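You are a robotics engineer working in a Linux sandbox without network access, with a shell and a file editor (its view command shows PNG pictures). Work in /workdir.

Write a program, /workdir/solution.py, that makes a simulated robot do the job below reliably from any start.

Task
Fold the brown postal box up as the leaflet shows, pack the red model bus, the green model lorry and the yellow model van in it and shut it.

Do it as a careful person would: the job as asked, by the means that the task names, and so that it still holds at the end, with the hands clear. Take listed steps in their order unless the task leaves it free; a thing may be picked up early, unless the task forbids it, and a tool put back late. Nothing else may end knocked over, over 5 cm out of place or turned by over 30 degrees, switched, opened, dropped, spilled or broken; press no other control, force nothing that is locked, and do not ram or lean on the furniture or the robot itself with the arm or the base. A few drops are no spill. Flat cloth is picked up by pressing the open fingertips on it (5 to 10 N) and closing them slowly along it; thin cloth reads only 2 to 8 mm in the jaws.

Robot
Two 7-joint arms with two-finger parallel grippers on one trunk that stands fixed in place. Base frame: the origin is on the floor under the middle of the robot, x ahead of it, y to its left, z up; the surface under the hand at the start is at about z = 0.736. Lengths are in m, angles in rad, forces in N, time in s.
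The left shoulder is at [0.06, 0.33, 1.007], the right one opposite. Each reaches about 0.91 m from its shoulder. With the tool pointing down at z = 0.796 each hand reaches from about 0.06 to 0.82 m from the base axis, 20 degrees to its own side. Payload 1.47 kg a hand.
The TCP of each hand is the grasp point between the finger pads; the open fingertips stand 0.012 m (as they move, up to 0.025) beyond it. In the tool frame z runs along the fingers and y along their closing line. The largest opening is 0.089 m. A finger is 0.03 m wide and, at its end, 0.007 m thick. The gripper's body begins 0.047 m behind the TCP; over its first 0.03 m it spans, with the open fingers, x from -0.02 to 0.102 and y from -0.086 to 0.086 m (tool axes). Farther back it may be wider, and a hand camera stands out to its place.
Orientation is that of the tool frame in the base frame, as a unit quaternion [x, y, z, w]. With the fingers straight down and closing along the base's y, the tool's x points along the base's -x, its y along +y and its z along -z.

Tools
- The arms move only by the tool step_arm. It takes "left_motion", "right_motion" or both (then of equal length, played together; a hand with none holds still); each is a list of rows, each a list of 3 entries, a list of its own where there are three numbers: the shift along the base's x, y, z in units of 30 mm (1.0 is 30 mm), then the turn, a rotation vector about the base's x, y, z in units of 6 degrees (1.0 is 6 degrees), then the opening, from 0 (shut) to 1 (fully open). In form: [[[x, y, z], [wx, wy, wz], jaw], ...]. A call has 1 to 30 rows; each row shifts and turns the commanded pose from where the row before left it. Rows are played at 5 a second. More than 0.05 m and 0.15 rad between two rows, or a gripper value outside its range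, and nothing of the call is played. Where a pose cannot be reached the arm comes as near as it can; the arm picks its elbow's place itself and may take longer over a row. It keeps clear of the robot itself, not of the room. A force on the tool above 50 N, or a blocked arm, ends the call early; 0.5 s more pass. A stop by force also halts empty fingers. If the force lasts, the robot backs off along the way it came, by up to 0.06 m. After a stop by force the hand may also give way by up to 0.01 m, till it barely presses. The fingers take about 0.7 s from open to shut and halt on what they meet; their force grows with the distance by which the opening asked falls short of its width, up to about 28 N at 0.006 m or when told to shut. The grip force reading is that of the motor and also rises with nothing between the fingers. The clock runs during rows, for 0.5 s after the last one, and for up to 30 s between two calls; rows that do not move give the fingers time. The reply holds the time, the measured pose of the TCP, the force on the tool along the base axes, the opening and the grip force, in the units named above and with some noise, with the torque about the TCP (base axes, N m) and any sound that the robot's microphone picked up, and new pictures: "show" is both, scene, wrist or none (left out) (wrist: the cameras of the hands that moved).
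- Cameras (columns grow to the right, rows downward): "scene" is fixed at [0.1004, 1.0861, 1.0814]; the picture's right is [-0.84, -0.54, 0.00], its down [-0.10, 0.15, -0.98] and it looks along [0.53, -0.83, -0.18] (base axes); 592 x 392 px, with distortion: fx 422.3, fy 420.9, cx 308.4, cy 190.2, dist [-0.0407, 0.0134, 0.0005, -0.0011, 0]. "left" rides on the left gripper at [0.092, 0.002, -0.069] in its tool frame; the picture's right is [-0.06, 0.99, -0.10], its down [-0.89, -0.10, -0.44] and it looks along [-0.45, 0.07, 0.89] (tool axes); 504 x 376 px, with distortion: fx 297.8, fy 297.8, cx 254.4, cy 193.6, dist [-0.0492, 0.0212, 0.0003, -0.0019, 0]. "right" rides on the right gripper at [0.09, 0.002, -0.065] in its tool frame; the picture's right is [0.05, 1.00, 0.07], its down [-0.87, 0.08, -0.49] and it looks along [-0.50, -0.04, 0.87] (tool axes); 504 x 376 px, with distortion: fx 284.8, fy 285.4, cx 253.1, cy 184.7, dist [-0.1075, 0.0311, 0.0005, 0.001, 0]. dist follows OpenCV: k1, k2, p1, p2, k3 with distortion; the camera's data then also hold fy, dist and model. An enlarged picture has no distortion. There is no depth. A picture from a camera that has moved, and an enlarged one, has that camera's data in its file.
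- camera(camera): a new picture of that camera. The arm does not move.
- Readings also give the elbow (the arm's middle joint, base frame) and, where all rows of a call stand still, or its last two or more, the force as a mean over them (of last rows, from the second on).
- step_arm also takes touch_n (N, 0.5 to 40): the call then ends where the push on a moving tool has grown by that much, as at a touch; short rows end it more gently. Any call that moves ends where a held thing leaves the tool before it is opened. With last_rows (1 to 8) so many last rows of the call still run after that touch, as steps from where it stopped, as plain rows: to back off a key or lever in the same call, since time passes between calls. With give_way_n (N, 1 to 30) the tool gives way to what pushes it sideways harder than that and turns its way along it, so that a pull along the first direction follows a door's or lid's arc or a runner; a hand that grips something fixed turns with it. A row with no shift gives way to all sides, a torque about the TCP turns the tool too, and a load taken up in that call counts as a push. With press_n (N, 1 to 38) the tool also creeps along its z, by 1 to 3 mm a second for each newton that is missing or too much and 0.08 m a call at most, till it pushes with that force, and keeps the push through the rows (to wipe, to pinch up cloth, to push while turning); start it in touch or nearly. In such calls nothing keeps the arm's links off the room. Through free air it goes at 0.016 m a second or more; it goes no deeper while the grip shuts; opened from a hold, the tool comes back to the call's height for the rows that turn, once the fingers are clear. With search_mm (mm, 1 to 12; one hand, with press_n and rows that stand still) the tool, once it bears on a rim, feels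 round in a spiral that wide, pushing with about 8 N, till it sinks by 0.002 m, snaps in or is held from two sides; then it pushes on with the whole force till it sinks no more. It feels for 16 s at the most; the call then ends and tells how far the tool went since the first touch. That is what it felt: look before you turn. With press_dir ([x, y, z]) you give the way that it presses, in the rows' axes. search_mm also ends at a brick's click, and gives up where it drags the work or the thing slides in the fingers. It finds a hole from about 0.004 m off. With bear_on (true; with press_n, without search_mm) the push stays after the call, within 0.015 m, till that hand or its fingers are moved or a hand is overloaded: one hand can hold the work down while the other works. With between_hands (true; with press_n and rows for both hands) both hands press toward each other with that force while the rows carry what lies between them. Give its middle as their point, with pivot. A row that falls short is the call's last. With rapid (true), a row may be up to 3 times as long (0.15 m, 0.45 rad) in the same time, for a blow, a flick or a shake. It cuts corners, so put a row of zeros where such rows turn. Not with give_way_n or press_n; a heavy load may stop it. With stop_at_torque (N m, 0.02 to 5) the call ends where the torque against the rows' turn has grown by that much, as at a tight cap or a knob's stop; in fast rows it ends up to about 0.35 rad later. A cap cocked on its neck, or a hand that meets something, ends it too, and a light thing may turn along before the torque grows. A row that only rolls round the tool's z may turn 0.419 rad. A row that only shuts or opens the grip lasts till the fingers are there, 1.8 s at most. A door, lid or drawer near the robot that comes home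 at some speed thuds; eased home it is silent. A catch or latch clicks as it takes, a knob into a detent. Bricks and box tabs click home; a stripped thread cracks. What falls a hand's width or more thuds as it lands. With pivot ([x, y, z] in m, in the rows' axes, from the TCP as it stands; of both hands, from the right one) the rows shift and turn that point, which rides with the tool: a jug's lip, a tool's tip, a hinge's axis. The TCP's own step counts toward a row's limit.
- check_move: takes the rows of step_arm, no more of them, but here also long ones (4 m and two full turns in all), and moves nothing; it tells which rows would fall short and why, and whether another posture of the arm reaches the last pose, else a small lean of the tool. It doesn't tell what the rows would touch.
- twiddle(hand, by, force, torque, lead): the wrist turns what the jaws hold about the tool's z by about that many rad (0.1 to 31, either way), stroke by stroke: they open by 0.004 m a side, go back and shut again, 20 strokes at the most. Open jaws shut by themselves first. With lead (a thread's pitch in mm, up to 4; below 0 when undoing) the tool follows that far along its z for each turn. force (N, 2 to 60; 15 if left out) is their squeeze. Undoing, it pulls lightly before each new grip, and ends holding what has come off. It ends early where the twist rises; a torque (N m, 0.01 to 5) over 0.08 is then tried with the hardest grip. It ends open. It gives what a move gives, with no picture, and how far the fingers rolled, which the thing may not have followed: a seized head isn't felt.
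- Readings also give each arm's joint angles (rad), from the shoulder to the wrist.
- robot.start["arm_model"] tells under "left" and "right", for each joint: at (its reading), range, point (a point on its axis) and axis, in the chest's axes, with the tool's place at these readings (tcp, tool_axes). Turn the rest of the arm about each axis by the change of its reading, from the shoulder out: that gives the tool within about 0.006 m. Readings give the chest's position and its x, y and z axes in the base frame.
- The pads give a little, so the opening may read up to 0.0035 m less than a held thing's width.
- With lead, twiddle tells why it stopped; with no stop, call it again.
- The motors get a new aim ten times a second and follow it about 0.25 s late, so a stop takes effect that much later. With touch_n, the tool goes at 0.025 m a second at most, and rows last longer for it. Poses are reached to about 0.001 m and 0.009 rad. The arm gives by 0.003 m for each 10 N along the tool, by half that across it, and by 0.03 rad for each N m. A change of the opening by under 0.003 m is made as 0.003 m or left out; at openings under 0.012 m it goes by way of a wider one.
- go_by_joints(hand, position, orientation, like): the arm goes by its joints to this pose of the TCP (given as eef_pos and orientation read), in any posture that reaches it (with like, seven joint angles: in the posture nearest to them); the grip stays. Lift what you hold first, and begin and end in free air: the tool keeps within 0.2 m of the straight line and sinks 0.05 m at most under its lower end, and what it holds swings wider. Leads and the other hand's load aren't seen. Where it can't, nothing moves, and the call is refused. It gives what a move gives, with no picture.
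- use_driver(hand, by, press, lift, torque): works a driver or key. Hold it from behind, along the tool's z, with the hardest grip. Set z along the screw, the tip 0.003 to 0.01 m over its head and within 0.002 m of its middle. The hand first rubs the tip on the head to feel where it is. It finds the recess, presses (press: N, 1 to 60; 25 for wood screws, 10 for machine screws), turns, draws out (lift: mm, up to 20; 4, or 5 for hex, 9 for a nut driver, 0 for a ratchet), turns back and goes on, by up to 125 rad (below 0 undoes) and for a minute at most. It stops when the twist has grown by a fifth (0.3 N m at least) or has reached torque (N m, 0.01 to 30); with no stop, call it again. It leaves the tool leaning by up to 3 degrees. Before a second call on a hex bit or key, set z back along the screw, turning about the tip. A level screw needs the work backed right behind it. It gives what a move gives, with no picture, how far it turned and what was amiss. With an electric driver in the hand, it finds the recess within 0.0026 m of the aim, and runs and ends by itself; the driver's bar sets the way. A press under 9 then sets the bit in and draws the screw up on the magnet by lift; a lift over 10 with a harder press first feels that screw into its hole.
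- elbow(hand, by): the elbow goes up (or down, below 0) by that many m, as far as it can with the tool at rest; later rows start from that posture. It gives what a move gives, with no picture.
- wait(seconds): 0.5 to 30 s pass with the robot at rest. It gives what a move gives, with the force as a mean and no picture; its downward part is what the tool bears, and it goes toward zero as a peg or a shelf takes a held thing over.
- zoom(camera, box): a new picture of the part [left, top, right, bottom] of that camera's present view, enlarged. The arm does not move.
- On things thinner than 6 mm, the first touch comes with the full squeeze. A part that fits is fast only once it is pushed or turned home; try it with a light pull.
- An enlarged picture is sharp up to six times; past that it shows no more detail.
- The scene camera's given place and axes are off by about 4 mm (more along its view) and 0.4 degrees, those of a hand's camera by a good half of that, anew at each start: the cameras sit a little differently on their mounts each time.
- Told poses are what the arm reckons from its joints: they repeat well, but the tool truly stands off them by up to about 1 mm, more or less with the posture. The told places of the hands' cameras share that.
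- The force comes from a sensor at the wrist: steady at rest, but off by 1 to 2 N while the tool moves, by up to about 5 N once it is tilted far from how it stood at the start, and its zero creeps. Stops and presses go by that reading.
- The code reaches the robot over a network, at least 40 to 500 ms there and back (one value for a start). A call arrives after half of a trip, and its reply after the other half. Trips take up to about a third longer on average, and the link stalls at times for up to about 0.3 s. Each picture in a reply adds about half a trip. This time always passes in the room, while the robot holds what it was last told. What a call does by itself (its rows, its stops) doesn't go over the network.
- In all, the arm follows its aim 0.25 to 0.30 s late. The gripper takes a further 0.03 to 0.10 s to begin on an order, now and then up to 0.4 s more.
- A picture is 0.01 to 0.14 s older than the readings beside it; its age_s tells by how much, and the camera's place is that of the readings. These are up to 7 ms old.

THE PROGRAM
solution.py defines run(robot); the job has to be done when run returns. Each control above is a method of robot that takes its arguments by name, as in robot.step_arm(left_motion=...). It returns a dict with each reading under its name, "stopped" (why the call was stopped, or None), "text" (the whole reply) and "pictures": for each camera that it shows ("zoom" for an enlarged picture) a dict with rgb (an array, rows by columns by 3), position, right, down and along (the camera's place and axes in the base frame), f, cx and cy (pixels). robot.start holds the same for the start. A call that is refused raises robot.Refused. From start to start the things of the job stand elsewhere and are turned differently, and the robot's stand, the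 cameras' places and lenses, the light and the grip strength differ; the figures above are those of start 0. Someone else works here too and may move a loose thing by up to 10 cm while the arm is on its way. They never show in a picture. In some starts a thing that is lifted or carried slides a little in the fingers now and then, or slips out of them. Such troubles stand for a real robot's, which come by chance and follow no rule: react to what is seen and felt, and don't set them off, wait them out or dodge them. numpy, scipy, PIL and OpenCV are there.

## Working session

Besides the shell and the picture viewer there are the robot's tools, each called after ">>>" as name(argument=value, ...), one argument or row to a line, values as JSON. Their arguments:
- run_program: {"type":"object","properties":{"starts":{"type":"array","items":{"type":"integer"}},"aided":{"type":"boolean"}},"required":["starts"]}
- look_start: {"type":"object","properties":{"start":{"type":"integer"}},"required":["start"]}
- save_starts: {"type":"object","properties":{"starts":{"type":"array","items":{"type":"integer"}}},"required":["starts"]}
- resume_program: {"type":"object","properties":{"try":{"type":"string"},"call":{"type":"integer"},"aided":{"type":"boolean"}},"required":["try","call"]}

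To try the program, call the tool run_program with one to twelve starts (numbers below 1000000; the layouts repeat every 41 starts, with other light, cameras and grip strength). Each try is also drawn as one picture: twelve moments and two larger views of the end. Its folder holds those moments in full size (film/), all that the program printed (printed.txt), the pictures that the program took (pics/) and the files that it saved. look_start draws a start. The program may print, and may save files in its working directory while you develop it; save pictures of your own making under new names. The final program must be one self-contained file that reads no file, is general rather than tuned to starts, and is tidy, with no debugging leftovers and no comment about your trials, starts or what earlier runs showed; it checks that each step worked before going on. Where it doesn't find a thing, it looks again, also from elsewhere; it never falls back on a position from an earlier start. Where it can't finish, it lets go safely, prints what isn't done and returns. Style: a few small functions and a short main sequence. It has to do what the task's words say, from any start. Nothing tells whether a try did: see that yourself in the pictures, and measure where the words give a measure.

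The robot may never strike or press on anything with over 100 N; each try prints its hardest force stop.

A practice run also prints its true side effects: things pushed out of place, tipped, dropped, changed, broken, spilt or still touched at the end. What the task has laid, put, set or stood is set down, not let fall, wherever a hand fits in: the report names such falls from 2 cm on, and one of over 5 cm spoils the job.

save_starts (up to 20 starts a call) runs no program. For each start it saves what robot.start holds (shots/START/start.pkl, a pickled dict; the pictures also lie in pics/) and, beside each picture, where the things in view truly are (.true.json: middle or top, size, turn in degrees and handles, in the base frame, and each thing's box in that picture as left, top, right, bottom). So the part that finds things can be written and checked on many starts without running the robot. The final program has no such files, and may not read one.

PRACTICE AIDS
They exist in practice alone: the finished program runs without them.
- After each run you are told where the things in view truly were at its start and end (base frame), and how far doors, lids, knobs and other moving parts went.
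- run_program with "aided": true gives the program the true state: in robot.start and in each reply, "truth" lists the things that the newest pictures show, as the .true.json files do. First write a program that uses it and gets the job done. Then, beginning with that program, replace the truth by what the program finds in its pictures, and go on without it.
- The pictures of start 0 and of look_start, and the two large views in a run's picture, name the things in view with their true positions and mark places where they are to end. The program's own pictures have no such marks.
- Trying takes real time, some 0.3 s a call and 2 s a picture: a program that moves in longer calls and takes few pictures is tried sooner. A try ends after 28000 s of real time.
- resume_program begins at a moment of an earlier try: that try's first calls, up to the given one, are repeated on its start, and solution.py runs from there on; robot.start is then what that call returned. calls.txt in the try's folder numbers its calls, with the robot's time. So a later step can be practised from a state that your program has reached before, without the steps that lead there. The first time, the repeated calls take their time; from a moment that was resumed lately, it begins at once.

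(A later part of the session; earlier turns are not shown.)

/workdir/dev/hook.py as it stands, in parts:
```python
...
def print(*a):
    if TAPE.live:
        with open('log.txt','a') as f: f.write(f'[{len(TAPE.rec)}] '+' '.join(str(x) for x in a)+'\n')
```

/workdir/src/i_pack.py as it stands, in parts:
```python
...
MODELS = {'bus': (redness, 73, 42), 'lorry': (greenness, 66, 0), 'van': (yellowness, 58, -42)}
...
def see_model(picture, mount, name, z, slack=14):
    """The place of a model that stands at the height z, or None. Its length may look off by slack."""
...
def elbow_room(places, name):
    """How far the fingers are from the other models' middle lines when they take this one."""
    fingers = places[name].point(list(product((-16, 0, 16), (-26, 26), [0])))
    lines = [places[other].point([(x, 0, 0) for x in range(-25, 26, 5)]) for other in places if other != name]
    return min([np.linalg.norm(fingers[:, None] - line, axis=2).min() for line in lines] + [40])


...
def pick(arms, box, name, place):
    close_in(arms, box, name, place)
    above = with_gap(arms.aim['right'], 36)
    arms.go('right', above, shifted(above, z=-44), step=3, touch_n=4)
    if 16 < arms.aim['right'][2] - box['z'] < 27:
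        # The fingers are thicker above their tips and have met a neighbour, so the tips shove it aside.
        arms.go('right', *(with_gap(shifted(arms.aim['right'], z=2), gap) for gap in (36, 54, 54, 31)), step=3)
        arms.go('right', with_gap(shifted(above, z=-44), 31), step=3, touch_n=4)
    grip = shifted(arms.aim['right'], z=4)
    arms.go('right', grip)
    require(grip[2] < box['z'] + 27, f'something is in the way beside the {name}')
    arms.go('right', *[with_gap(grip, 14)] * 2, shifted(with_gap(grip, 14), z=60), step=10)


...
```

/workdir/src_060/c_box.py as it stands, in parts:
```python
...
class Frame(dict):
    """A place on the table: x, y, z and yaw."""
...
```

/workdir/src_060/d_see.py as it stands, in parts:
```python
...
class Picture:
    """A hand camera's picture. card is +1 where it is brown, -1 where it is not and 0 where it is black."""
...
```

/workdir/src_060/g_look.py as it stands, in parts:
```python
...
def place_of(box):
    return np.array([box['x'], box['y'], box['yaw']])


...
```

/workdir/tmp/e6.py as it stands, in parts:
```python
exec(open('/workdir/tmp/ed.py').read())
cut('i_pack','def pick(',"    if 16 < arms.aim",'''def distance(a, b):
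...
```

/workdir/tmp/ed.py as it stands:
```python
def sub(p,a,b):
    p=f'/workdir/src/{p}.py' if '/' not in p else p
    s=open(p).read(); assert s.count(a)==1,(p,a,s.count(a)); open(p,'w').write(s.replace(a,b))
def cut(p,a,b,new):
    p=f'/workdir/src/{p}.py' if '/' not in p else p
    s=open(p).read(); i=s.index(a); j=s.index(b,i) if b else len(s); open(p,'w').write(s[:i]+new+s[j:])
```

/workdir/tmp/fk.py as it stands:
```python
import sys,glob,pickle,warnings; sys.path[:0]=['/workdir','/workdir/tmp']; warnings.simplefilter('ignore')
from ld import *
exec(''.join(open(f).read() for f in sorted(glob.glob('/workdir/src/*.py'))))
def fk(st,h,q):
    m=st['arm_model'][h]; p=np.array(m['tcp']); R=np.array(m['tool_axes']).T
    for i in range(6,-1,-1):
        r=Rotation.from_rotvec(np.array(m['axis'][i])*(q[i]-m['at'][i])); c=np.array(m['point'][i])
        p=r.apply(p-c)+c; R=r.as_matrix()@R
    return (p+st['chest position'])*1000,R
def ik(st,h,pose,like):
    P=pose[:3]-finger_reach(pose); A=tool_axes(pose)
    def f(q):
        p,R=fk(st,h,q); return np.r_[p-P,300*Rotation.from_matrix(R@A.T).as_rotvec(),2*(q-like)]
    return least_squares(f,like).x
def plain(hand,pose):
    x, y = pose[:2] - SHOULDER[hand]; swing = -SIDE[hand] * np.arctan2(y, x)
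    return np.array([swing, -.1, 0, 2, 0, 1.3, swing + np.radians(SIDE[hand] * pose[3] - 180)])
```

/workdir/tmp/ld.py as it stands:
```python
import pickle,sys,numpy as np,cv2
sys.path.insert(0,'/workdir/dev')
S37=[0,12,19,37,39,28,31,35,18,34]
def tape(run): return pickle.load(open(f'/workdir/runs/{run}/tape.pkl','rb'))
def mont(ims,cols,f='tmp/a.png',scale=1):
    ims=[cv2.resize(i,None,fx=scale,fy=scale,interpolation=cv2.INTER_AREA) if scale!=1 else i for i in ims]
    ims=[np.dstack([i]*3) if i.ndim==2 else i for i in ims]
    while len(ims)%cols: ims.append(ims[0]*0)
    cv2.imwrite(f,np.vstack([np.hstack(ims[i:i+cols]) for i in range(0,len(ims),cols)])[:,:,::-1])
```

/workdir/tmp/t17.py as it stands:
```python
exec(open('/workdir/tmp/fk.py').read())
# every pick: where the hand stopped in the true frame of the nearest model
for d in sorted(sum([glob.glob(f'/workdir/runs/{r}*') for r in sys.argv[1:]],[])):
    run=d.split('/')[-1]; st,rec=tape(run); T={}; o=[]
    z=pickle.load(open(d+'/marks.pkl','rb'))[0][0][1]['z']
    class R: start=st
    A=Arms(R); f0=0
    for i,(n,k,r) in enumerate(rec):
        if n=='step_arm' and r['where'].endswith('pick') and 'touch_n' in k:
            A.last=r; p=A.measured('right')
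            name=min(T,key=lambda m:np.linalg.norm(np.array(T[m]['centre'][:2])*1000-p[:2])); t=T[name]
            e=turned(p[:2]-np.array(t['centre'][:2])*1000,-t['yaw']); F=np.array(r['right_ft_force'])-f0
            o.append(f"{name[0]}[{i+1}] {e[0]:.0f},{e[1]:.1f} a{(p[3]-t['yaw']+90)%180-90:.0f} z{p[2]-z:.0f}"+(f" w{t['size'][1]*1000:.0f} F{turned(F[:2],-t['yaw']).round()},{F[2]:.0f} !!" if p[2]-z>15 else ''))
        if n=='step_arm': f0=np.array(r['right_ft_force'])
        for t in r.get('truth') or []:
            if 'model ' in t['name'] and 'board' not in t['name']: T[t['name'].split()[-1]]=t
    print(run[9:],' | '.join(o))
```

```bash
cd /workdir && for d in runs/061_start*; do echo $d $(grep -v "end\|test over\|survey" $d/log.txt | tr '\n' ' '); done; python3 - <<'E'
exec(open('/workdir/tmp/fk.py').read())
ims=[]
for r in (152,43):
    st,rec=tape(f'061_start{r}')
    ims+=[np.array(x['pictures']['right']['rgb']) for n,k,x in rec if n=='camera' and x['where'].endswith('close_in')][:3]
mont(ims,3,scale=.7)
st,rec=tape('056_start43'); last=None
for i,(n,k,x) in enumerate(rec):
    for t in x.get('truth') or []:
        if t['name'].endswith('bus') and 'pick' in x['where']: print(i+1,t['centre'],end=' ')
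E
```

```text
runs/061_start104 [26] last bus [-4. -0.] [29] picked True True [36] last lorry None [39] picked True True [47] last van [-8. -0.] [50] picked True True
runs/061_start152 [25] last bus [-5. -0.] [28] picked True True [36] last lorry [-8. -0.] [39] picked True True [47] last van None [50] picked True True
runs/061_start43 [28] last bus [6. 0.] [31] picked True True [38] last lorry [-5. 0.] [43] picked True True [51] last van [-10. 0.] [54] picked True True
runs/061_start71 [29] last bus [-3. -1.] [32] picked True True [41] last van None [44] picked True True [53] last lorry None [55] A step was broken off: something is in the way beside the lorry. [55] picked False False
332 [0.392, -0.259, 0.761] 333 [0.392, -0.259, 0.761] 334 [0.392, -0.259, 0.761] 335 [0.392, -0.259, 0.761] 336 [0.421, -0.251, 0.761] 337 [0.421, -0.251, 0.761] 338 [0.421, -0.251, 0.761] 339 [0.421, -0.252, 0.821] 349 [0.37, 0.109, 0.754] 350 [0.37, 0.109, 0.754] 351 [0.37, 0.109, 0.754] 352 [0.37, 0.109, 0.754] 353 [0.37, 0.109, 0.754] 354 [0.37, 0.109, 0.754] 355 [0.37, 0.109, 0.754] 356 [0.37, 0.109, 0.754] 366 [0.37, 0.109, 0.754] 367 [0.37, 0.109, 0.754] 368 [0.37, 0.109, 0.754] 369 [0.37, 0.109, 0.754] 370 [0.37, 0.109, 0.754] 371 [0.37, 0.109, 0.754] 372 [0.37, 0.109, 0.754] 373 [0.37, 0.109, 0.754] 
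```

View /workdir/tmp/a.png

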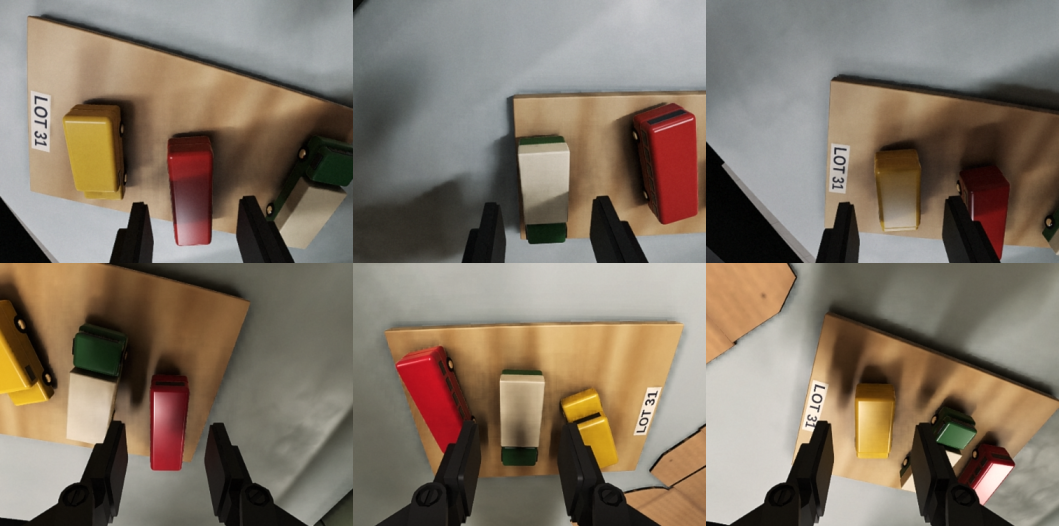

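```bash
cd /workdir && python3 tmp/t17.py 061_start71; python3 - <<'E'
exec(open('/workdir/tmp/fk.py').read())
st,rec=tape('061_start71'); z0=[t for t in st['truth'] if t['name']=='brown postal box'][0]['centre'][2]*1000-1.5
ims=[]
for i,(n,k,x) in enumerate(rec):
    if n=='camera' and (i>44 or 'find' in x['where']):
        p=Picture('right',x['pictures']['right']); s=see_model(p,np.zeros(6),'lorry',z0+9); print(i+1,x['where'],s and place_of(s).round(1),[(t['centre'],t['yaw']) for t in x['truth'] if t['name'].endswith('lorry')]); ims.append(np.array(p.data['rgb']))
print(rec[53][2]['right_eef_pos'])
mont(ims,3,scale=.8)
E
```

```text
20 fold_box>find_models None [([0.381, -0.13, 0.764], -178.0)]
22 fold_box>find_models None [([0.381, -0.13, 0.764], -178.0)]
24 fold_box>find_models [ 382. -128.  180.] [([0.381, -0.13, 0.764], -178.0)]
49 fold_box>attempt>pick>close_in>look_closely None [([0.381, -0.129, 0.764], -178.0)]
51 fold_box>attempt>pick>close_in>look_closely None [([0.381, -0.129, 0.764], -178.0)]
53 fold_box>attempt>pick>close_in None [([0.381, -0.129, 0.764], -178.0)]
[0.3805, -0.1288, 0.798]Traceback (most recent call last):
  File "/workdir/tmp/t17.py", line 5, in <module>
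    z=pickle.load(open(d+'/marks.pkl','rb'))[0][0][1]['z']
      ~~~~~~~~~~~~~~~~~~~~~~~~~~~~~~~~~~~~~~~~~^^^
IndexError: list index out of range
```

View /workdir/tmp/a.png

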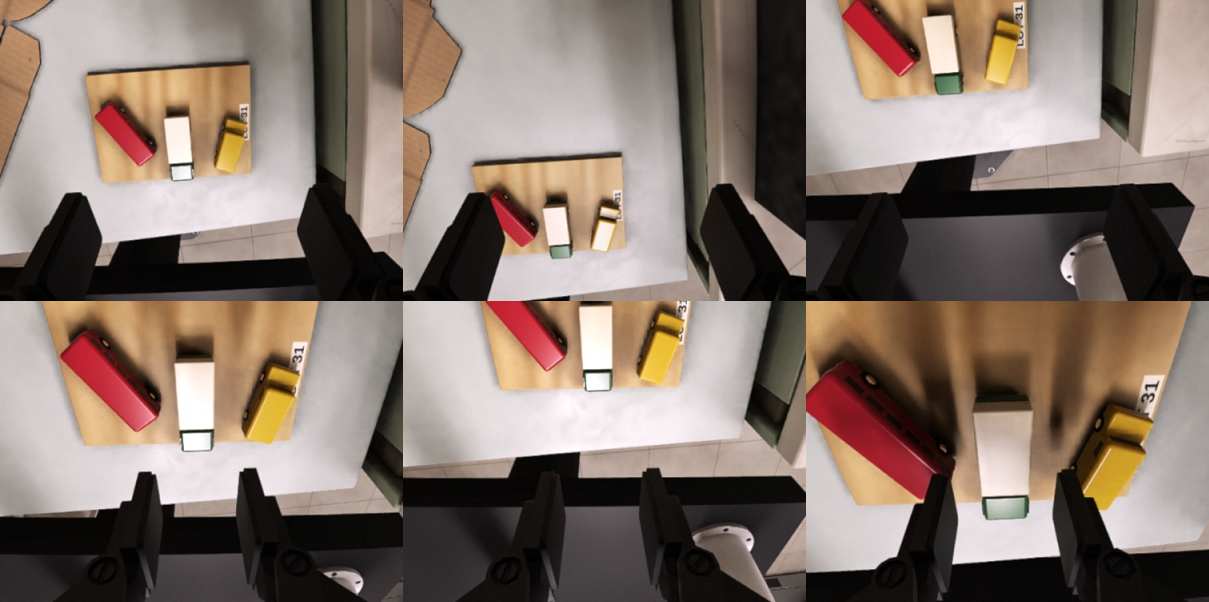

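```bash
cd /workdir && python3 - <<'E'
exec(open('/workdir/tmp/ed.py').read())
sub('i_pack',"- box['z'] < 27:\n        # The fingers are thicker above their tips and have met a neighbour, so the tips shove it aside.","- box['z'] < 34:\n        # A finger has met a neighbour: the tips spread to shove it aside, and close in to pass it.")
E
rm -rf src_061; cp -r src src_061; awk 'length>120 {print FILENAME":"FNR": "$0}' src/*.py | sed 's#src/##'; which black ruff pyflakes flake8 2>/dev/null
```

```text
b_arms.py:84:             runs.append(np.linspace(a, b, int(np.ceil(max(1, shift / step, turn / 7.5, gap / min(20, 2 * step)))) + 1)[1:])
b_arms.py:130:         starts, ends = ({hand: no_lower(pose, z) for hand, pose in poses.items()} for poses in (self.aim, {**self.aim, **goals}))
b_arms.py:134:             self.move({hand: [starts[hand], np.where(np.arange(7) == 3, close[hand], apart[hand]), ends[hand]] for hand in goals})
c_box.py:13:         'inner wall': ('wall top', (-129.5, 0), both_ways((-129.5, 83.5), (-177, 80.5), (-177, 65), (-180, 63), (-180, 31), (-177, 29))),
d_see.py:16:     return cv2.remap(image.astype(np.float32), pixels[..., 0], pixels[..., 1], cv2.INTER_LINEAR, borderValue=[outside] * 3)
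d_see.py:34:         seen = ((points - self.eye) @ self.axes.T - mount[:3]) @ Rotation.from_rotvec(mount[3:], degrees=True).as_matrix()
d_see.py:119:         return sum((silhouette(guess, p, mounts[p.hand]) * p.card).sum() for p in pictures) - 4 * abs(angle - angles[panel])
f_plan.py:51:     return np.max([overreach(hand, middles[..., None, :] + [(-55, 135 * s), (55, 135 * s)], 280) for hand, s in SIDE.items()], 0)
f_plan.py:55:     """How badly each place suits the stage: about 1.4 for each mm that it falls short, and below 0 with some to spare."""
f_plan.py:68:     places = np.stack(np.meshgrid(np.arange(340, 640, 4), np.arange(-60, 300, 8), np.arange(-21, 22, 3)), -1).reshape(-1, 3)
f_plan.py:74:     return (np.maximum(15 - table.clearance(card).min(-1), 0) ** 2 + .1 * np.maximum(-table.depth(card).min(-1), 0)).mean(1)
g_look.py:83:     ways = {hand: [shifted(pose, z=(arms.force(hand)[2] - 10) * give(hand, pose[:2])) for pose in ways[hand]] for hand in ways}
h_fold.py:21:             return [box.pose([33, -20, 18], -215, (16.4, -11.5), 40) if x < 0 else box.pose([-30, -5, 18], -15, (-8, -10))]
h_fold.py:50:     arms.go(hand, *(crease.at((length - depth) * c + s, 1 + (length - 4) * s - c) for c, s in map(cos_sin, range(5, 56, 5))), step=7)
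h_fold.py:59:         lean, below = np.interp(turn, [30, 60, 95, 150], [12, middle, middle, 28]), np.interp(turn, [100, 140], [19, 10])
h_fold.py:61:         return crease.at(length * c - below * down_c + 1.5 * s, 2 + length * s - below * down_s - c, lean, np.interp(turn, [60, 130], [44, 24]))
h_fold.py:67:     require(arms.go(crease.hand, *map(arc, np.linspace(max(now - 10, 28), angle, 20)), step=7, touch_n=35), f'the {crease.panel} jams')
h_fold.py:82:     sweep = ((134, 100, 0, 10), (132, 78, 0, 10), (121, 56, 0, 10), (103, 45, 62), (84, 44, 62), (70, 47, 62), (57, 54, 62))
h_fold.py:119:     roll = ((32, 38, 22, 80), (16, 47, 30, 80), (3.5, 51, 38, 80), (3, 51, 38, 48), (2.5, 48, 12, 44), (2.5, 37, 2, 42), (2.5, 27, 2, 36))
i_pack.py:36:                 likeness = -cv2.contourArea(contour, True) / (a * b) - abs(min(a, b) - 22) / 60 - abs(max(a, b) - length) / 150
i_pack.py:38:     return [(np.array(middle), yaw) for likeness, middle, yaw in sorted(patches, reverse=True) if likeness > .64 - slack / 100]
j_shut.py:29:     arms.go('left', *map(behind, np.linspace(now, 90, 12)), *(on_lid(box, angle, 108) for angle in (8, 16, 24, 30)), step=18)
```

```bash
cd /workdir && python3 - <<'E'
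exec(open('/workdir/tmp/fk.py').read())
import json
o=[]
for s in range(40):
    T={}
    for f in glob.glob(f'shots/{s}/pics/*.true.json'):
        j=json.load(open(f)); j=j if isinstance(j,list) else j.get('things',j)
        T.update({t['name'].split()[-1]:t for t in j if 'model ' in t['name']})
    if not all(n in T for n in MODELS): continue
    P={n:Frame(x=T[n]['centre'][0]*1000,y=T[n]['centre'][1]*1000,z=0,yaw=T[n]['yaw']) for n in MODELS}
    o.append((round(min(elbow_room(P,'bus'),elbow_room({n:P[n] for n in ('lorry','van')},'lorry'))),s,round(max(elbow_room(P,n) for n in P))))
print(sorted(o))
E
```

```text
[(12, 2, 20), (12, 31, 35), (13, 32, 40), (14, 3, 40), (15, 22, 23), (16, 12, 39), (18, 0, 27), (18, 11, 18), (18, 16, 33), (18, 19, 26), (19, 23, 40), (19, 26, 40), (21, 1, 36), (21, 17, 30), (21, 28, 34), (22, 7, 26), (22, 30, 26), (23, 15, 38), (24, 8, 40), (24, 24, 34), (25, 6, 31), (25, 38, 28), (26, 21, 40), (26, 37, 40), (27, 29, 40), (27, 35, 39), (28, 20, 31), (29, 10, 34), (29, 13, 34), (30, 27, 40), (30, 33, 33), (30, 36, 30), (32, 4, 40), (32, 9, 40), (32, 18, 39), (32, 39, 38), (35, 14, 35), (40, 25, 40), (40, 34, 40)]
```

```bash
cd /workdir; ls; cat mk2; wc -l src/*.py
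```

```text
__pycache__
dev
lg
lg2
mk
mk2
pics
runs
shots
sm
solution.py
src
src_049
src_051
src_052a
src_053
src_060
src_061
start0
tmp
#!/bin/bash
# usage: [X=dev/exp.py] mk2 final | mk2 REPAIR(0/1) [run call]
cd /workdir; cat src/*.py $X > solution.py
if [ "$1" != final ]; then
echo "REPAIR=$1" >> solution.py
if [ -n "$2" ]; then echo "RESUME=('$2',$3)" >> solution.py; else echo "RESUME=None" >> solution.py; fi
cat dev/hook.py >> solution.py; fi; python3 -c "import solution"
   57 src/a_head.py
  178 src/b_arms.py
   75 src/c_box.py
  128 src/d_see.py
   34 src/e_map.py
   97 src/f_plan.py
  137 src/g_look.py
  157 src/h_fold.py
  209 src/i_pack.py
   55 src/j_shut.py
   58 src/z_main.py
 1185 total
```

```bash
cd /workdir; cat src/a_head.py src/b_arms.py src/c_box.py src/d_see.py
```

```text
"""Folds the postal box, packs the three models in it and shuts it.

Lengths are in mm and angles in degrees. The box's frame lies on the table under the middle of its
floor, with X toward the lid and Y to the left. A hand's pose is [x, y, z, yaw, lean x, lean y, gap]:
the point between its fingertips, its turn, the way its wrist leans, and its opening.
"""
import re
from collections import namedtuple
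from contextlib import suppress
from itertools import product

import cv2
import numpy as np
from scipy import ndimage
from scipy.optimize import least_squares
from scipy.spatial.transform import Rotation

SIDE = {'left': 1, 'right': -1}
OTHER = {'left': 'right', 'right': 'left'}
SHOULDER = {hand: np.array([60, 330 * s]) for hand, s in SIDE.items()}
FULL_GAP = 88.8


class Failed(Exception):
    """A step did not work."""


class TooFar(Failed):
    """An arm fell short of its pose."""


def require(condition, message):
    if not condition:
        raise Failed(message)


def attempt(step, arms, *args):
    """Does a step and tells whether it ran through; if not, the hands let go of what they hold."""
    try:
        step(arms, *args)
        return True
    except Failed as trouble:
        print(f'A step was broken off: {trouble}.')
        arms.loosen()
        return False


def cos_sin(angle):
    return np.cos(np.radians(angle)), np.sin(np.radians(angle))


def turned(xy, angle):
    """Plane vectors turned about the vertical; vectors and angles broadcast."""
    (c, s), (x, y) = cos_sin(angle), np.moveaxis(np.asarray(xy, float), -1, 0)
    return np.stack([c * x - s * y, s * x + c * y], -1)


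# ---------------------------------------------------------------- the arms

def tool_axes(pose):
    lean = Rotation.from_rotvec([-pose[5], pose[4], 0], degrees=True)
    return (lean * Rotation.from_euler('z', pose[3], degrees=True)).as_matrix() * [-1, 1, -1]


def finger_reach(pose):
    """From the TCP to the fingertips, which swing on links."""
    return tool_axes(pose)[:, 2] * (np.sqrt(55 ** 2 - (pose[6] / 2 - 9) ** 2) - 30.2)


def give(hand, xy):
    """How many mm the arm gives for each newton with which it presses down there."""
    return np.linalg.norm(xy - SHOULDER[hand]) / 1100


def plain_posture(hand, pose, tucked=False):
    """Rough joint angles for a pose, with the elbow up and the wrist free to turn a full round outward."""
    x, y = pose[:2] - SHOULDER[hand]
    swing, stretch = -SIDE[hand] * np.arctan2(y, x), np.interp(np.hypot(x, y), [300, 700], [-.4, .9])
    joints = np.array([swing, stretch, 0, 2 - stretch, 0, 1.2, swing + np.radians(SIDE[hand] * pose[3] - 180)])
    # The right forearm bulges toward the light tent, so that elbow is tucked in for a long reach ahead.
    tucked = tucked or hand == 'right' and stretch > .6 and swing < .6
    return joints + tucked * np.array([.43, .1, -.75, 0, .7, .1, -.3])


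def shifted(pose, xy=(0, 0), z=0):
    return pose + [*xy, z, 0, 0, 0, 0]


def with_gap(pose, gap):
    return np.append(pose[:6], gap)


def no_lower(pose, z):
    return shifted(pose, z=max(z - pose[2], 0))


class Arms:
    """Moves the hands through poses and keeps the newest readings."""

    def __init__(self, robot):
        self.robot, self.last = robot, robot.start
        self.aim = {hand: np.zeros(7) for hand in SIDE}
        self.aim = {hand: self.measured(hand) for hand in SIDE}
        self.mounts = {hand: np.zeros(6) for hand in SIDE}
        self.pressing, self.clicks = set(), 0

    def measured(self, hand):
        axes = Rotation.from_quat(self.last[f'{hand}_orientation']).as_matrix()
        up = -axes[:, 2]
        lean = up[:2] * np.degrees(np.arccos(min(up[2], 1))) / max(np.hypot(*up[:2]), 1e-9)
        pose = np.array([0, 0, 0, self.aim[hand][3], *lean, self.last[f'{hand}_width'] * 1000])
        rest = tool_axes(pose).T @ axes
        pose[3] -= np.degrees(np.arctan2(rest[1, 0], rest[0, 0]))
        pose[:3] = np.array(self.last[f'{hand}_eef_pos']) * 1000 + finger_reach(pose)
        return pose

    def force(self, hand):
        return np.array(self.last[f'{hand}_ft_force'])

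    def grips(self, hand):
        return self.measured(hand)[6] > self.aim[hand][6] + 1.2

    def aim_here(self, hand):
        pose = self.measured(hand)
        aim = with_gap(pose, self.aim[hand][6])
        aim[:3] += finger_reach(aim) - finger_reach(pose)
        self.aim[hand] = aim

    def row(self, hand, pose):
        old, self.aim[hand] = self.aim[hand], pose
        shift = pose[:3] - finger_reach(pose) - old[:3] + finger_reach(old)
        turn = Rotation.from_matrix(tool_axes(pose) @ tool_axes(old).T).as_rotvec(degrees=True)
        return [(shift / 30).tolist(), (turn / 6).tolist(), float(np.clip(pose[6] / FULL_GAP, 0, 1))]

    def in_steps(self, ways, step):
        legs = max(map(len, ways.values()))
        corners = np.array([[self.aim[hand], *way, *[way[-1]] * (legs - len(way))] for hand, way in ways.items()])
        runs = []
        for a, b in zip(corners.swapaxes(0, 1), corners.swapaxes(0, 1)[1:]):
            shift, turn, gap = (np.linalg.norm(part, axis=1).max() for part in np.split(b - a, (3, 6), 1))
            runs.append(np.linspace(a, b, int(np.ceil(max(1, shift / step, turn / 7.5, gap / min(20, 2 * step)))) + 1)[1:])
        return np.concatenate(runs)

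    def move(self, ways, step=30, **options):
        """Takes the hands together through their poses, step mm a row. Returns False if a touch ended it."""
        poses = self.in_steps(ways, step)
        for _ in range(len(poses) // 30 + 5):
            rows = {f'{hand}_motion': [self.row(hand, pose) for pose in poses[:30, i]] for i, hand in enumerate(ways)}
            self.last = self.robot.step_arm(**rows, **options)
            self.clicks += str(self.last.get('heard')).count('click')
            stop, done = self.last['stopped'], 30
            if stop or 'out of reach' in self.last['text']:
                short = max(np.linalg.norm((self.measured(hand) - self.aim[hand])[:3]) for hand in ways)
                for hand in SIDE if stop else ways:
                    self.aim_here(hand)
                if short > 15 and not stop:
                    raise TooFar('a pose is out of reach')
            if stop and 'as much as was asked' in stop:
                return False
            if stop:
                require('left the tool' in stop, stop)
                done = int(re.search(r'\d+', stop).group()) - 1
            poses = poses[done:]
            if not len(poses):
                return True
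        raise Failed('the arms keep stopping')

    def go(self, hand, *way, **options):
        return self.move({hand: way}, **options)

    def press(self, hand, force, xy=(0, 0), rows=3):
        """Presses straight down, and goes on pressing until the hand is moved."""
        self.go(hand, *[shifted(self.aim[hand], xy)] * rows, press_n=force, press_dir=[0, 0, -1], bear_on=True)
        self.pressing.add(hand)

    def ease_off(self, hand):
        pose = self.measured(hand)
        pose[[2, 6]] = self.aim[hand][[2, 6]]
        self.pressing.discard(hand)
        self.go(hand, shifted(pose, z=14), shifted(pose, z=30), step=8)
        self.aim_here(hand)

    def hop(self, z, goals):
        """Takes the hands up to the height z and across to above their goals."""
        for hand in self.pressing & set(goals):
            self.ease_off(hand)
        starts, ends = ({hand: no_lower(pose, z) for hand, pose in poses.items()} for poses in (self.aim, {**self.aim, **goals}))
        # The wrists turn at whichever end the hands are farther apart, so that their cameras clear each other.
        close, apart = sorted((starts, ends), key=lambda poses: np.linalg.norm((poses['left'] - poses['right'])[:2]))
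        with suppress(TooFar):
            self.move({hand: [starts[hand], np.where(np.arange(7) == 3, close[hand], apart[hand]), ends[hand]] for hand in goals})
        if not all(np.allclose(self.aim[hand], ends[hand]) for hand in goals):
            self.move({hand: [ends[hand]] for hand in goals})
        if 'right' in goals:
            self.mind_elbow('right')

    def loosen(self):
        """Lowers what a hand grips until it is borne, and opens that hand."""
        for hand in set(SIDE) - self.pressing:
            if self.grips(hand):
                with suppress(Failed):
                    self.go(hand, shifted(self.aim[hand], z=-120), step=4, touch_n=3)
                self.go(hand, *[with_gap(self.aim[hand], self.measured(hand)[6] + 16)] * 2)

    def withdraw(self):
        with suppress(Failed, self.robot.Refused):
            for hand in SIDE:
                self.aim_here(hand)
            self.loosen()
            self.hop(900, dict(self.aim))

    def untwist(self, hand, pose, tucked=False):
        """Goes to the pose in the arm's plain posture."""
        self.last = self.robot.go_by_joints(
            hand=hand, position=((pose[:3] - finger_reach(pose)) / 1000).tolist(),
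            orientation=Rotation.from_matrix(tool_axes(pose)).as_quat().tolist(),
            like=plain_posture(hand, pose, tucked).tolist())
        self.aim[hand] = pose
        if self.last['stopped']:
            self.aim_here(hand)
            raise Failed(self.last['stopped'])

    def mind_elbow(self, hand):
        """Brings the elbow back if it has wandered."""
        if abs(self.last[f'{hand}_joint angles'][2] - plain_posture(hand, self.aim[hand])[2]) > .3:
            with suppress(self.robot.Refused):
                self.untwist(hand, self.aim[hand])

    def wait(self, seconds):
        self.last = self.robot.wait(seconds=seconds)

    def pictures(self, hands=SIDE):
        return [Picture(hand, self.robot.camera(camera=hand)['pictures'][hand]) for hand in hands]


# ---------------------------------------------------------------- the box

def both_ways(*left_half):
    return [*left_half, *((x, -y) for x, y in reversed(left_half))]


def box_pattern():
    """For each panel: the panel it hangs on, its crease's point nearest the origin, its flat outline."""
    panels = {
        'floor': (None, (71.5, 0), both_ways((-71.5, 86.5), (71.5, 86.5))),
        'front wall': ('floor', (-71.5, 0), both_ways((-71.5, 88), (-122.5, 88))),
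        'wall top': ('front wall', (-122.5, 0), both_ways((-122.5, 88), (-129.5, 83.5))),
        'inner wall': ('wall top', (-129.5, 0), both_ways((-129.5, 83.5), (-177, 80.5), (-177, 65), (-180, 63), (-180, 31), (-177, 29))),
        'back wall': ('floor', (71.5, 0), both_ways((71.5, 86.5), (122.6, 86.5))),
        'lid': ('back wall', (122.6, 0), both_ways((122.6, 83), (255.7, 83))),
        'flap': ('lid', (255.7, 0), both_ways((255.7, 77), (298, 65.5))),
    }
    side = np.array([(-68.2, 86.5), (-68.2, 137), (68.2, 137), (68.2, 86.5)])
    ear = np.array([(68.2, 89.5), (68.2, 135.3), (107, 135.3), (127, 125.5), (127, 89.5)])
    wing = np.array([(129, 82), (135, 95), (147, 107), (164.5, 119), (177, 124.5), (233, 124.5), (248, 82)])
    for name, s in SIDE.items():
        panels[f'{name} side'] = ('floor', (0, s * 86.5), side * (1, s))
        panels[f'{name} front ear'] = (f'{name} side', (-68.2, 0), ear * (-1, s))
        panels[f'{name} back ear'] = (f'{name} side', (68.2, 0), ear * (1, s))
        panels[f'{name} wing'] = ('lid', (0, s * 82), wing * (1, s))
    return panels


PANELS = box_pattern()


class Frame(dict):
    """A place on the table: x, y, z and yaw."""

    def point(self, local):
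        local = np.asarray(local, float)
        return np.concatenate([turned(local[..., :2], self['yaw']), local[..., 2:]], -1) + [self[k] for k in 'xyz']

    def pose(self, local, yaw=0, lean=(0, 0), gap=0, pad=None):
        """A hand's pose. With pad, the fingertip on that side is at the point, not the middle of the gap."""
        pose = np.array([*self.point(local), yaw + self['yaw'], *turned(lean, self['yaw']), gap])
        if pad is not None:
            across = tool_axes(pose)[:, 1]
            pose[:3] -= across * gap / 2 * np.sign(across[:2] @ turned(pad, self['yaw']))
        return pose


class Box(Frame):
    """The box's place and, under each panel's name, the angle of its crease.

    The floor's angle is below 0 while the box is rocked back onto its lid.
    """

    def folded(self, name, points):
        """Where points of the flat panel (z = 0 in the middle of the card) are now, in the base frame."""
        while name:
            hinge = np.array([*PANELS[name][1], 0.])
            axis = np.cross(hinge, [0, 0, 1]) / np.linalg.norm(hinge)
            points = Rotation.from_rotvec(axis * self[name], degrees=True).apply(points - hinge) + hinge
            name = PANELS[name][0]
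        return self.point(points + [0, 0, 1.5])

    def face(self, name, eye):
        """The flat outline of the panel's face that is turned to the eye."""
        origin, above = self.folded(name, np.array([[0., 0, 0], [0, 0, 1]]))
        return np.insert(np.array(PANELS[name][2], float), 2, np.copysign(1.5, (eye - origin) @ (above - origin)), 1)

    def faces(self, eye):
        return [self.folded(name, self.face(name, eye)) for name in PANELS]

    def clear_height(self):
        """A height at which the fingertips pass over the box and the things beside it."""
        return max(self['z'] + 50, np.vstack(self.faces(0))[:, 2].max()) + 40


# ---------------------------------------------------------------- seeing

CELL = 4
MAP = np.stack(np.meshgrid(np.arange(100, 960, CELL), np.arange(-560, 720, CELL), indexing='ij'), -1)


def filled(shape, polygons):
    mask = np.zeros(shape[:2], np.uint8)
    for polygon in polygons:
        cv2.fillPoly(mask, [np.round(np.clip(polygon, -4000, 4000) * 8).astype(np.int32)], 1, shift=3)
    return mask


def sample(image, pixels, outside=0.):
    pixels = np.asarray(pixels, np.float32)
    return cv2.remap(image.astype(np.float32), pixels[..., 0], pixels[..., 1], cv2.INTER_LINEAR, borderValue=[outside] * 3)


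class Picture:
    """A hand camera's picture. card is +1 where it is brown, -1 where it is not and 0 where it is black."""

    def __init__(self, hand, data):
        self.hand, self.data = hand, data
        self.eye = np.array(data['position']) * 1000
        self.axes = np.array([data['right'], data['down'], data['along']])
        self.rgb = cv2.GaussianBlur(np.asarray(data['rgb'], np.float32), (0, 0), .8)
        red, blue, lit = self.rgb[..., 0], self.rgb[..., 2], self.rgb.max(2) > 36
        blue = blue * np.percentile(np.append((red / (blue + 1))[lit], 1), 25)  # The grey table tells the colour cast.
        self.brown, self.warmth = red - blue, (red - blue) / (red + blue + 10)
        self.card = np.clip((self.warmth - .16) / .05, -1, 1) * lit

    def project(self, points, mount=np.zeros(6)):
        """Pixels of base-frame points; mount is the camera's shift and turn from its told place."""
        seen = ((points - self.eye) @ self.axes.T - mount[:3]) @ Rotation.from_rotvec(mount[3:], degrees=True).as_matrix()
        x, y = np.moveaxis(seen[..., :2] / np.maximum(seen[..., 2:], 5), -1, 0)
        k1, k2, p1, p2 = self.data.get('dist', np.zeros(4))[:4]
        r2 = np.minimum(x * x + y * y, 2)
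        gain = 1 + k1 * r2 + k2 * r2 ** 2 + 2 * (p1 * y + p2 * x) * (r2 < 2)
        return np.stack([self.data['cx'] + self.data['f'] * (x * gain + p2 * r2),
                         self.data['cy'] + self.data.get('fy', self.data['f']) * (y * gain + p1 * r2)], -1)

    def from_above(self, image, z, grid=MAP, mount=np.zeros(6)):
        return sample(image, self.project(np.insert(grid.astype(float), 2, z, -1), mount))


def search_box(box, pictures, yaws):
    """Puts the box where its silhouette best covers the brown in the pictures."""
    maps = [np.pad(p.from_above(p.card, box['z']), 80) for p in pictures]
    here, best = np.array([box['x'], box['y']]), (-np.inf,)
    for yaw in yaws:
        score = 0
        for picture, brown in zip(pictures, maps):
            eye = picture.eye
            shadows = [eye[:2] + (f[:, :2] - eye[:2]) * (eye[2] - box['z']) / (eye[2] - f[:, 2:])
                       for f in Box(box, yaw=yaw).faces(eye)]
            inside = filled((161, 161), [(s - here)[:, ::-1] / CELL + 80 for s in shadows]).astype(np.float32)
            score = score + cv2.matchTemplate(brown, 2 * inside - cv2.dilate(inside, np.ones((11, 11))), cv2.TM_CCORR)
        best = max(best, (score.max(), *MAP[np.unravel_index(score.argmax(), score.shape)], yaw))
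    box['x'], box['y'], box['yaw'] = best[1:]


def silhouette(box, picture, mount):
    return filled(picture.card.shape, [picture.project(f, mount) for f in box.faces(picture.eye)])


def match_outline(box, picture, mount, reach):
    """Points of the box's silhouette and, across it, where the card is seen to end; also how many were sought."""
    mask = silhouette(box, picture, mount)
    steps = np.arange(-reach - 3, reach + 3.1, .5)
    matches, sought = [], 0
    for name in PANELS:
        corners = box.face(name, picture.eye)
        runs = [np.linspace(a, b, int(np.linalg.norm(b - a) / 5) + 2) for a, b in zip(corners, np.roll(corners, -1, 0))]
        ends = np.stack([np.vstack([r[:-1] for r in runs]), np.vstack([r[1:] for r in runs])])
        a, b = (picture.project(box.folded(name, e), mount) for e in ends)
        at, normal = (a + b) / 2, turned(b - a, 90) / (np.linalg.norm(b - a, axis=1, keepdims=True) + 1e-9)
        behind, ahead = sample(mask, [at - 2.5 * normal, at + 2.5 * normal], np.nan)
        normal *= np.where(behind > ahead, 1, -1)[:, None]
        lines = at[:, None] + steps[:, None] * normal[:, None]
        rgb, warmth = sample(picture.rgb, lines, np.nan), sample(picture.warmth, lines)
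        free = (abs(behind - ahead) > .9) & (sample(mask, lines[:, steps > 3]).max(1) < .5)
        free &= (rgb[:, [0, -1]].max(2).min(1) > 36) & np.isfinite(rgb).all((1, 2))
        fall = -ndimage.gaussian_filter1d(sample(picture.brown, lines), 1.5, order=1)
        peak, row = fall[:, 6:-6].argmax(1) + 6, np.arange(len(at))
        found = free & (warmth[row, peak - 6] - warmth[row, peak + 6] > .1)
        sought += free.sum()
        if found.any():
            matches.append((picture, name, ends.mean(0)[found], lines[row, peak][found], normal[found]))
    return matches, sought


def fit_box(box, mounts, pictures, loose, mount_play=0):
    """Fits the entries of box named in loose (name: how far off it may be) to the card's outline.

    With mount_play the cameras' mounts are fitted too. Returns the share of the outline that agrees.
    """
    first = np.array([box[k] for k in loose] + [v for h in SIDE for v in mounts[h] if mount_play], float)
    spread = np.array(list(loose.values()) + ([3, 3, 3, .3, .3, .3] * 2 if mount_play else []), float)

    def misses(change):
        values = first + change * spread
        box.update(zip(loose, values))
        mounts.update(zip(SIDE, values[len(loose):].reshape(-1, 6)))
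        return np.concatenate([((p.project(box.folded(name, points), mounts[p.hand]) - seen) * normal).sum(1)
                               for p, name, points, seen, normal in matches] + [2 * change])

    change = np.zeros(len(first))
    for reach in (12, 6, 4):
        found = [match_outline(box, p, mounts[p.hand], reach) for p in pictures]
        matches = [m for f in found for m in f[0]]
        change = least_squares(misses, change, loss='cauchy', f_scale=reach / 5, max_nfev=8).x
    return (abs(misses(change)[:-len(change)]) < 2).sum() / max(sum(f[1] for f in found), 40)


def measure(box, mounts, pictures, angles):
    """Fits the box's place and the creases that should have come to these angles, but may be anywhere."""
    def likeness(panel, angle):
        guess = Box(box, **{panel: angle})
        return sum((silhouette(guess, p, mounts[p.hand]) * p.card).sum() for p in pictures) - 4 * abs(angle - angles[panel])

    box.update(angles)
    for _ in range(2):
        for panel in [*angles] * 2:
            box[panel] = max(range(-35, 100, 10), key=lambda angle: likeness(panel, angle))
        agreed = fit_box(box, mounts, pictures, dict(dict.fromkeys(angles, 10), x=10, y=10, yaw=4))
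    return agreed
```

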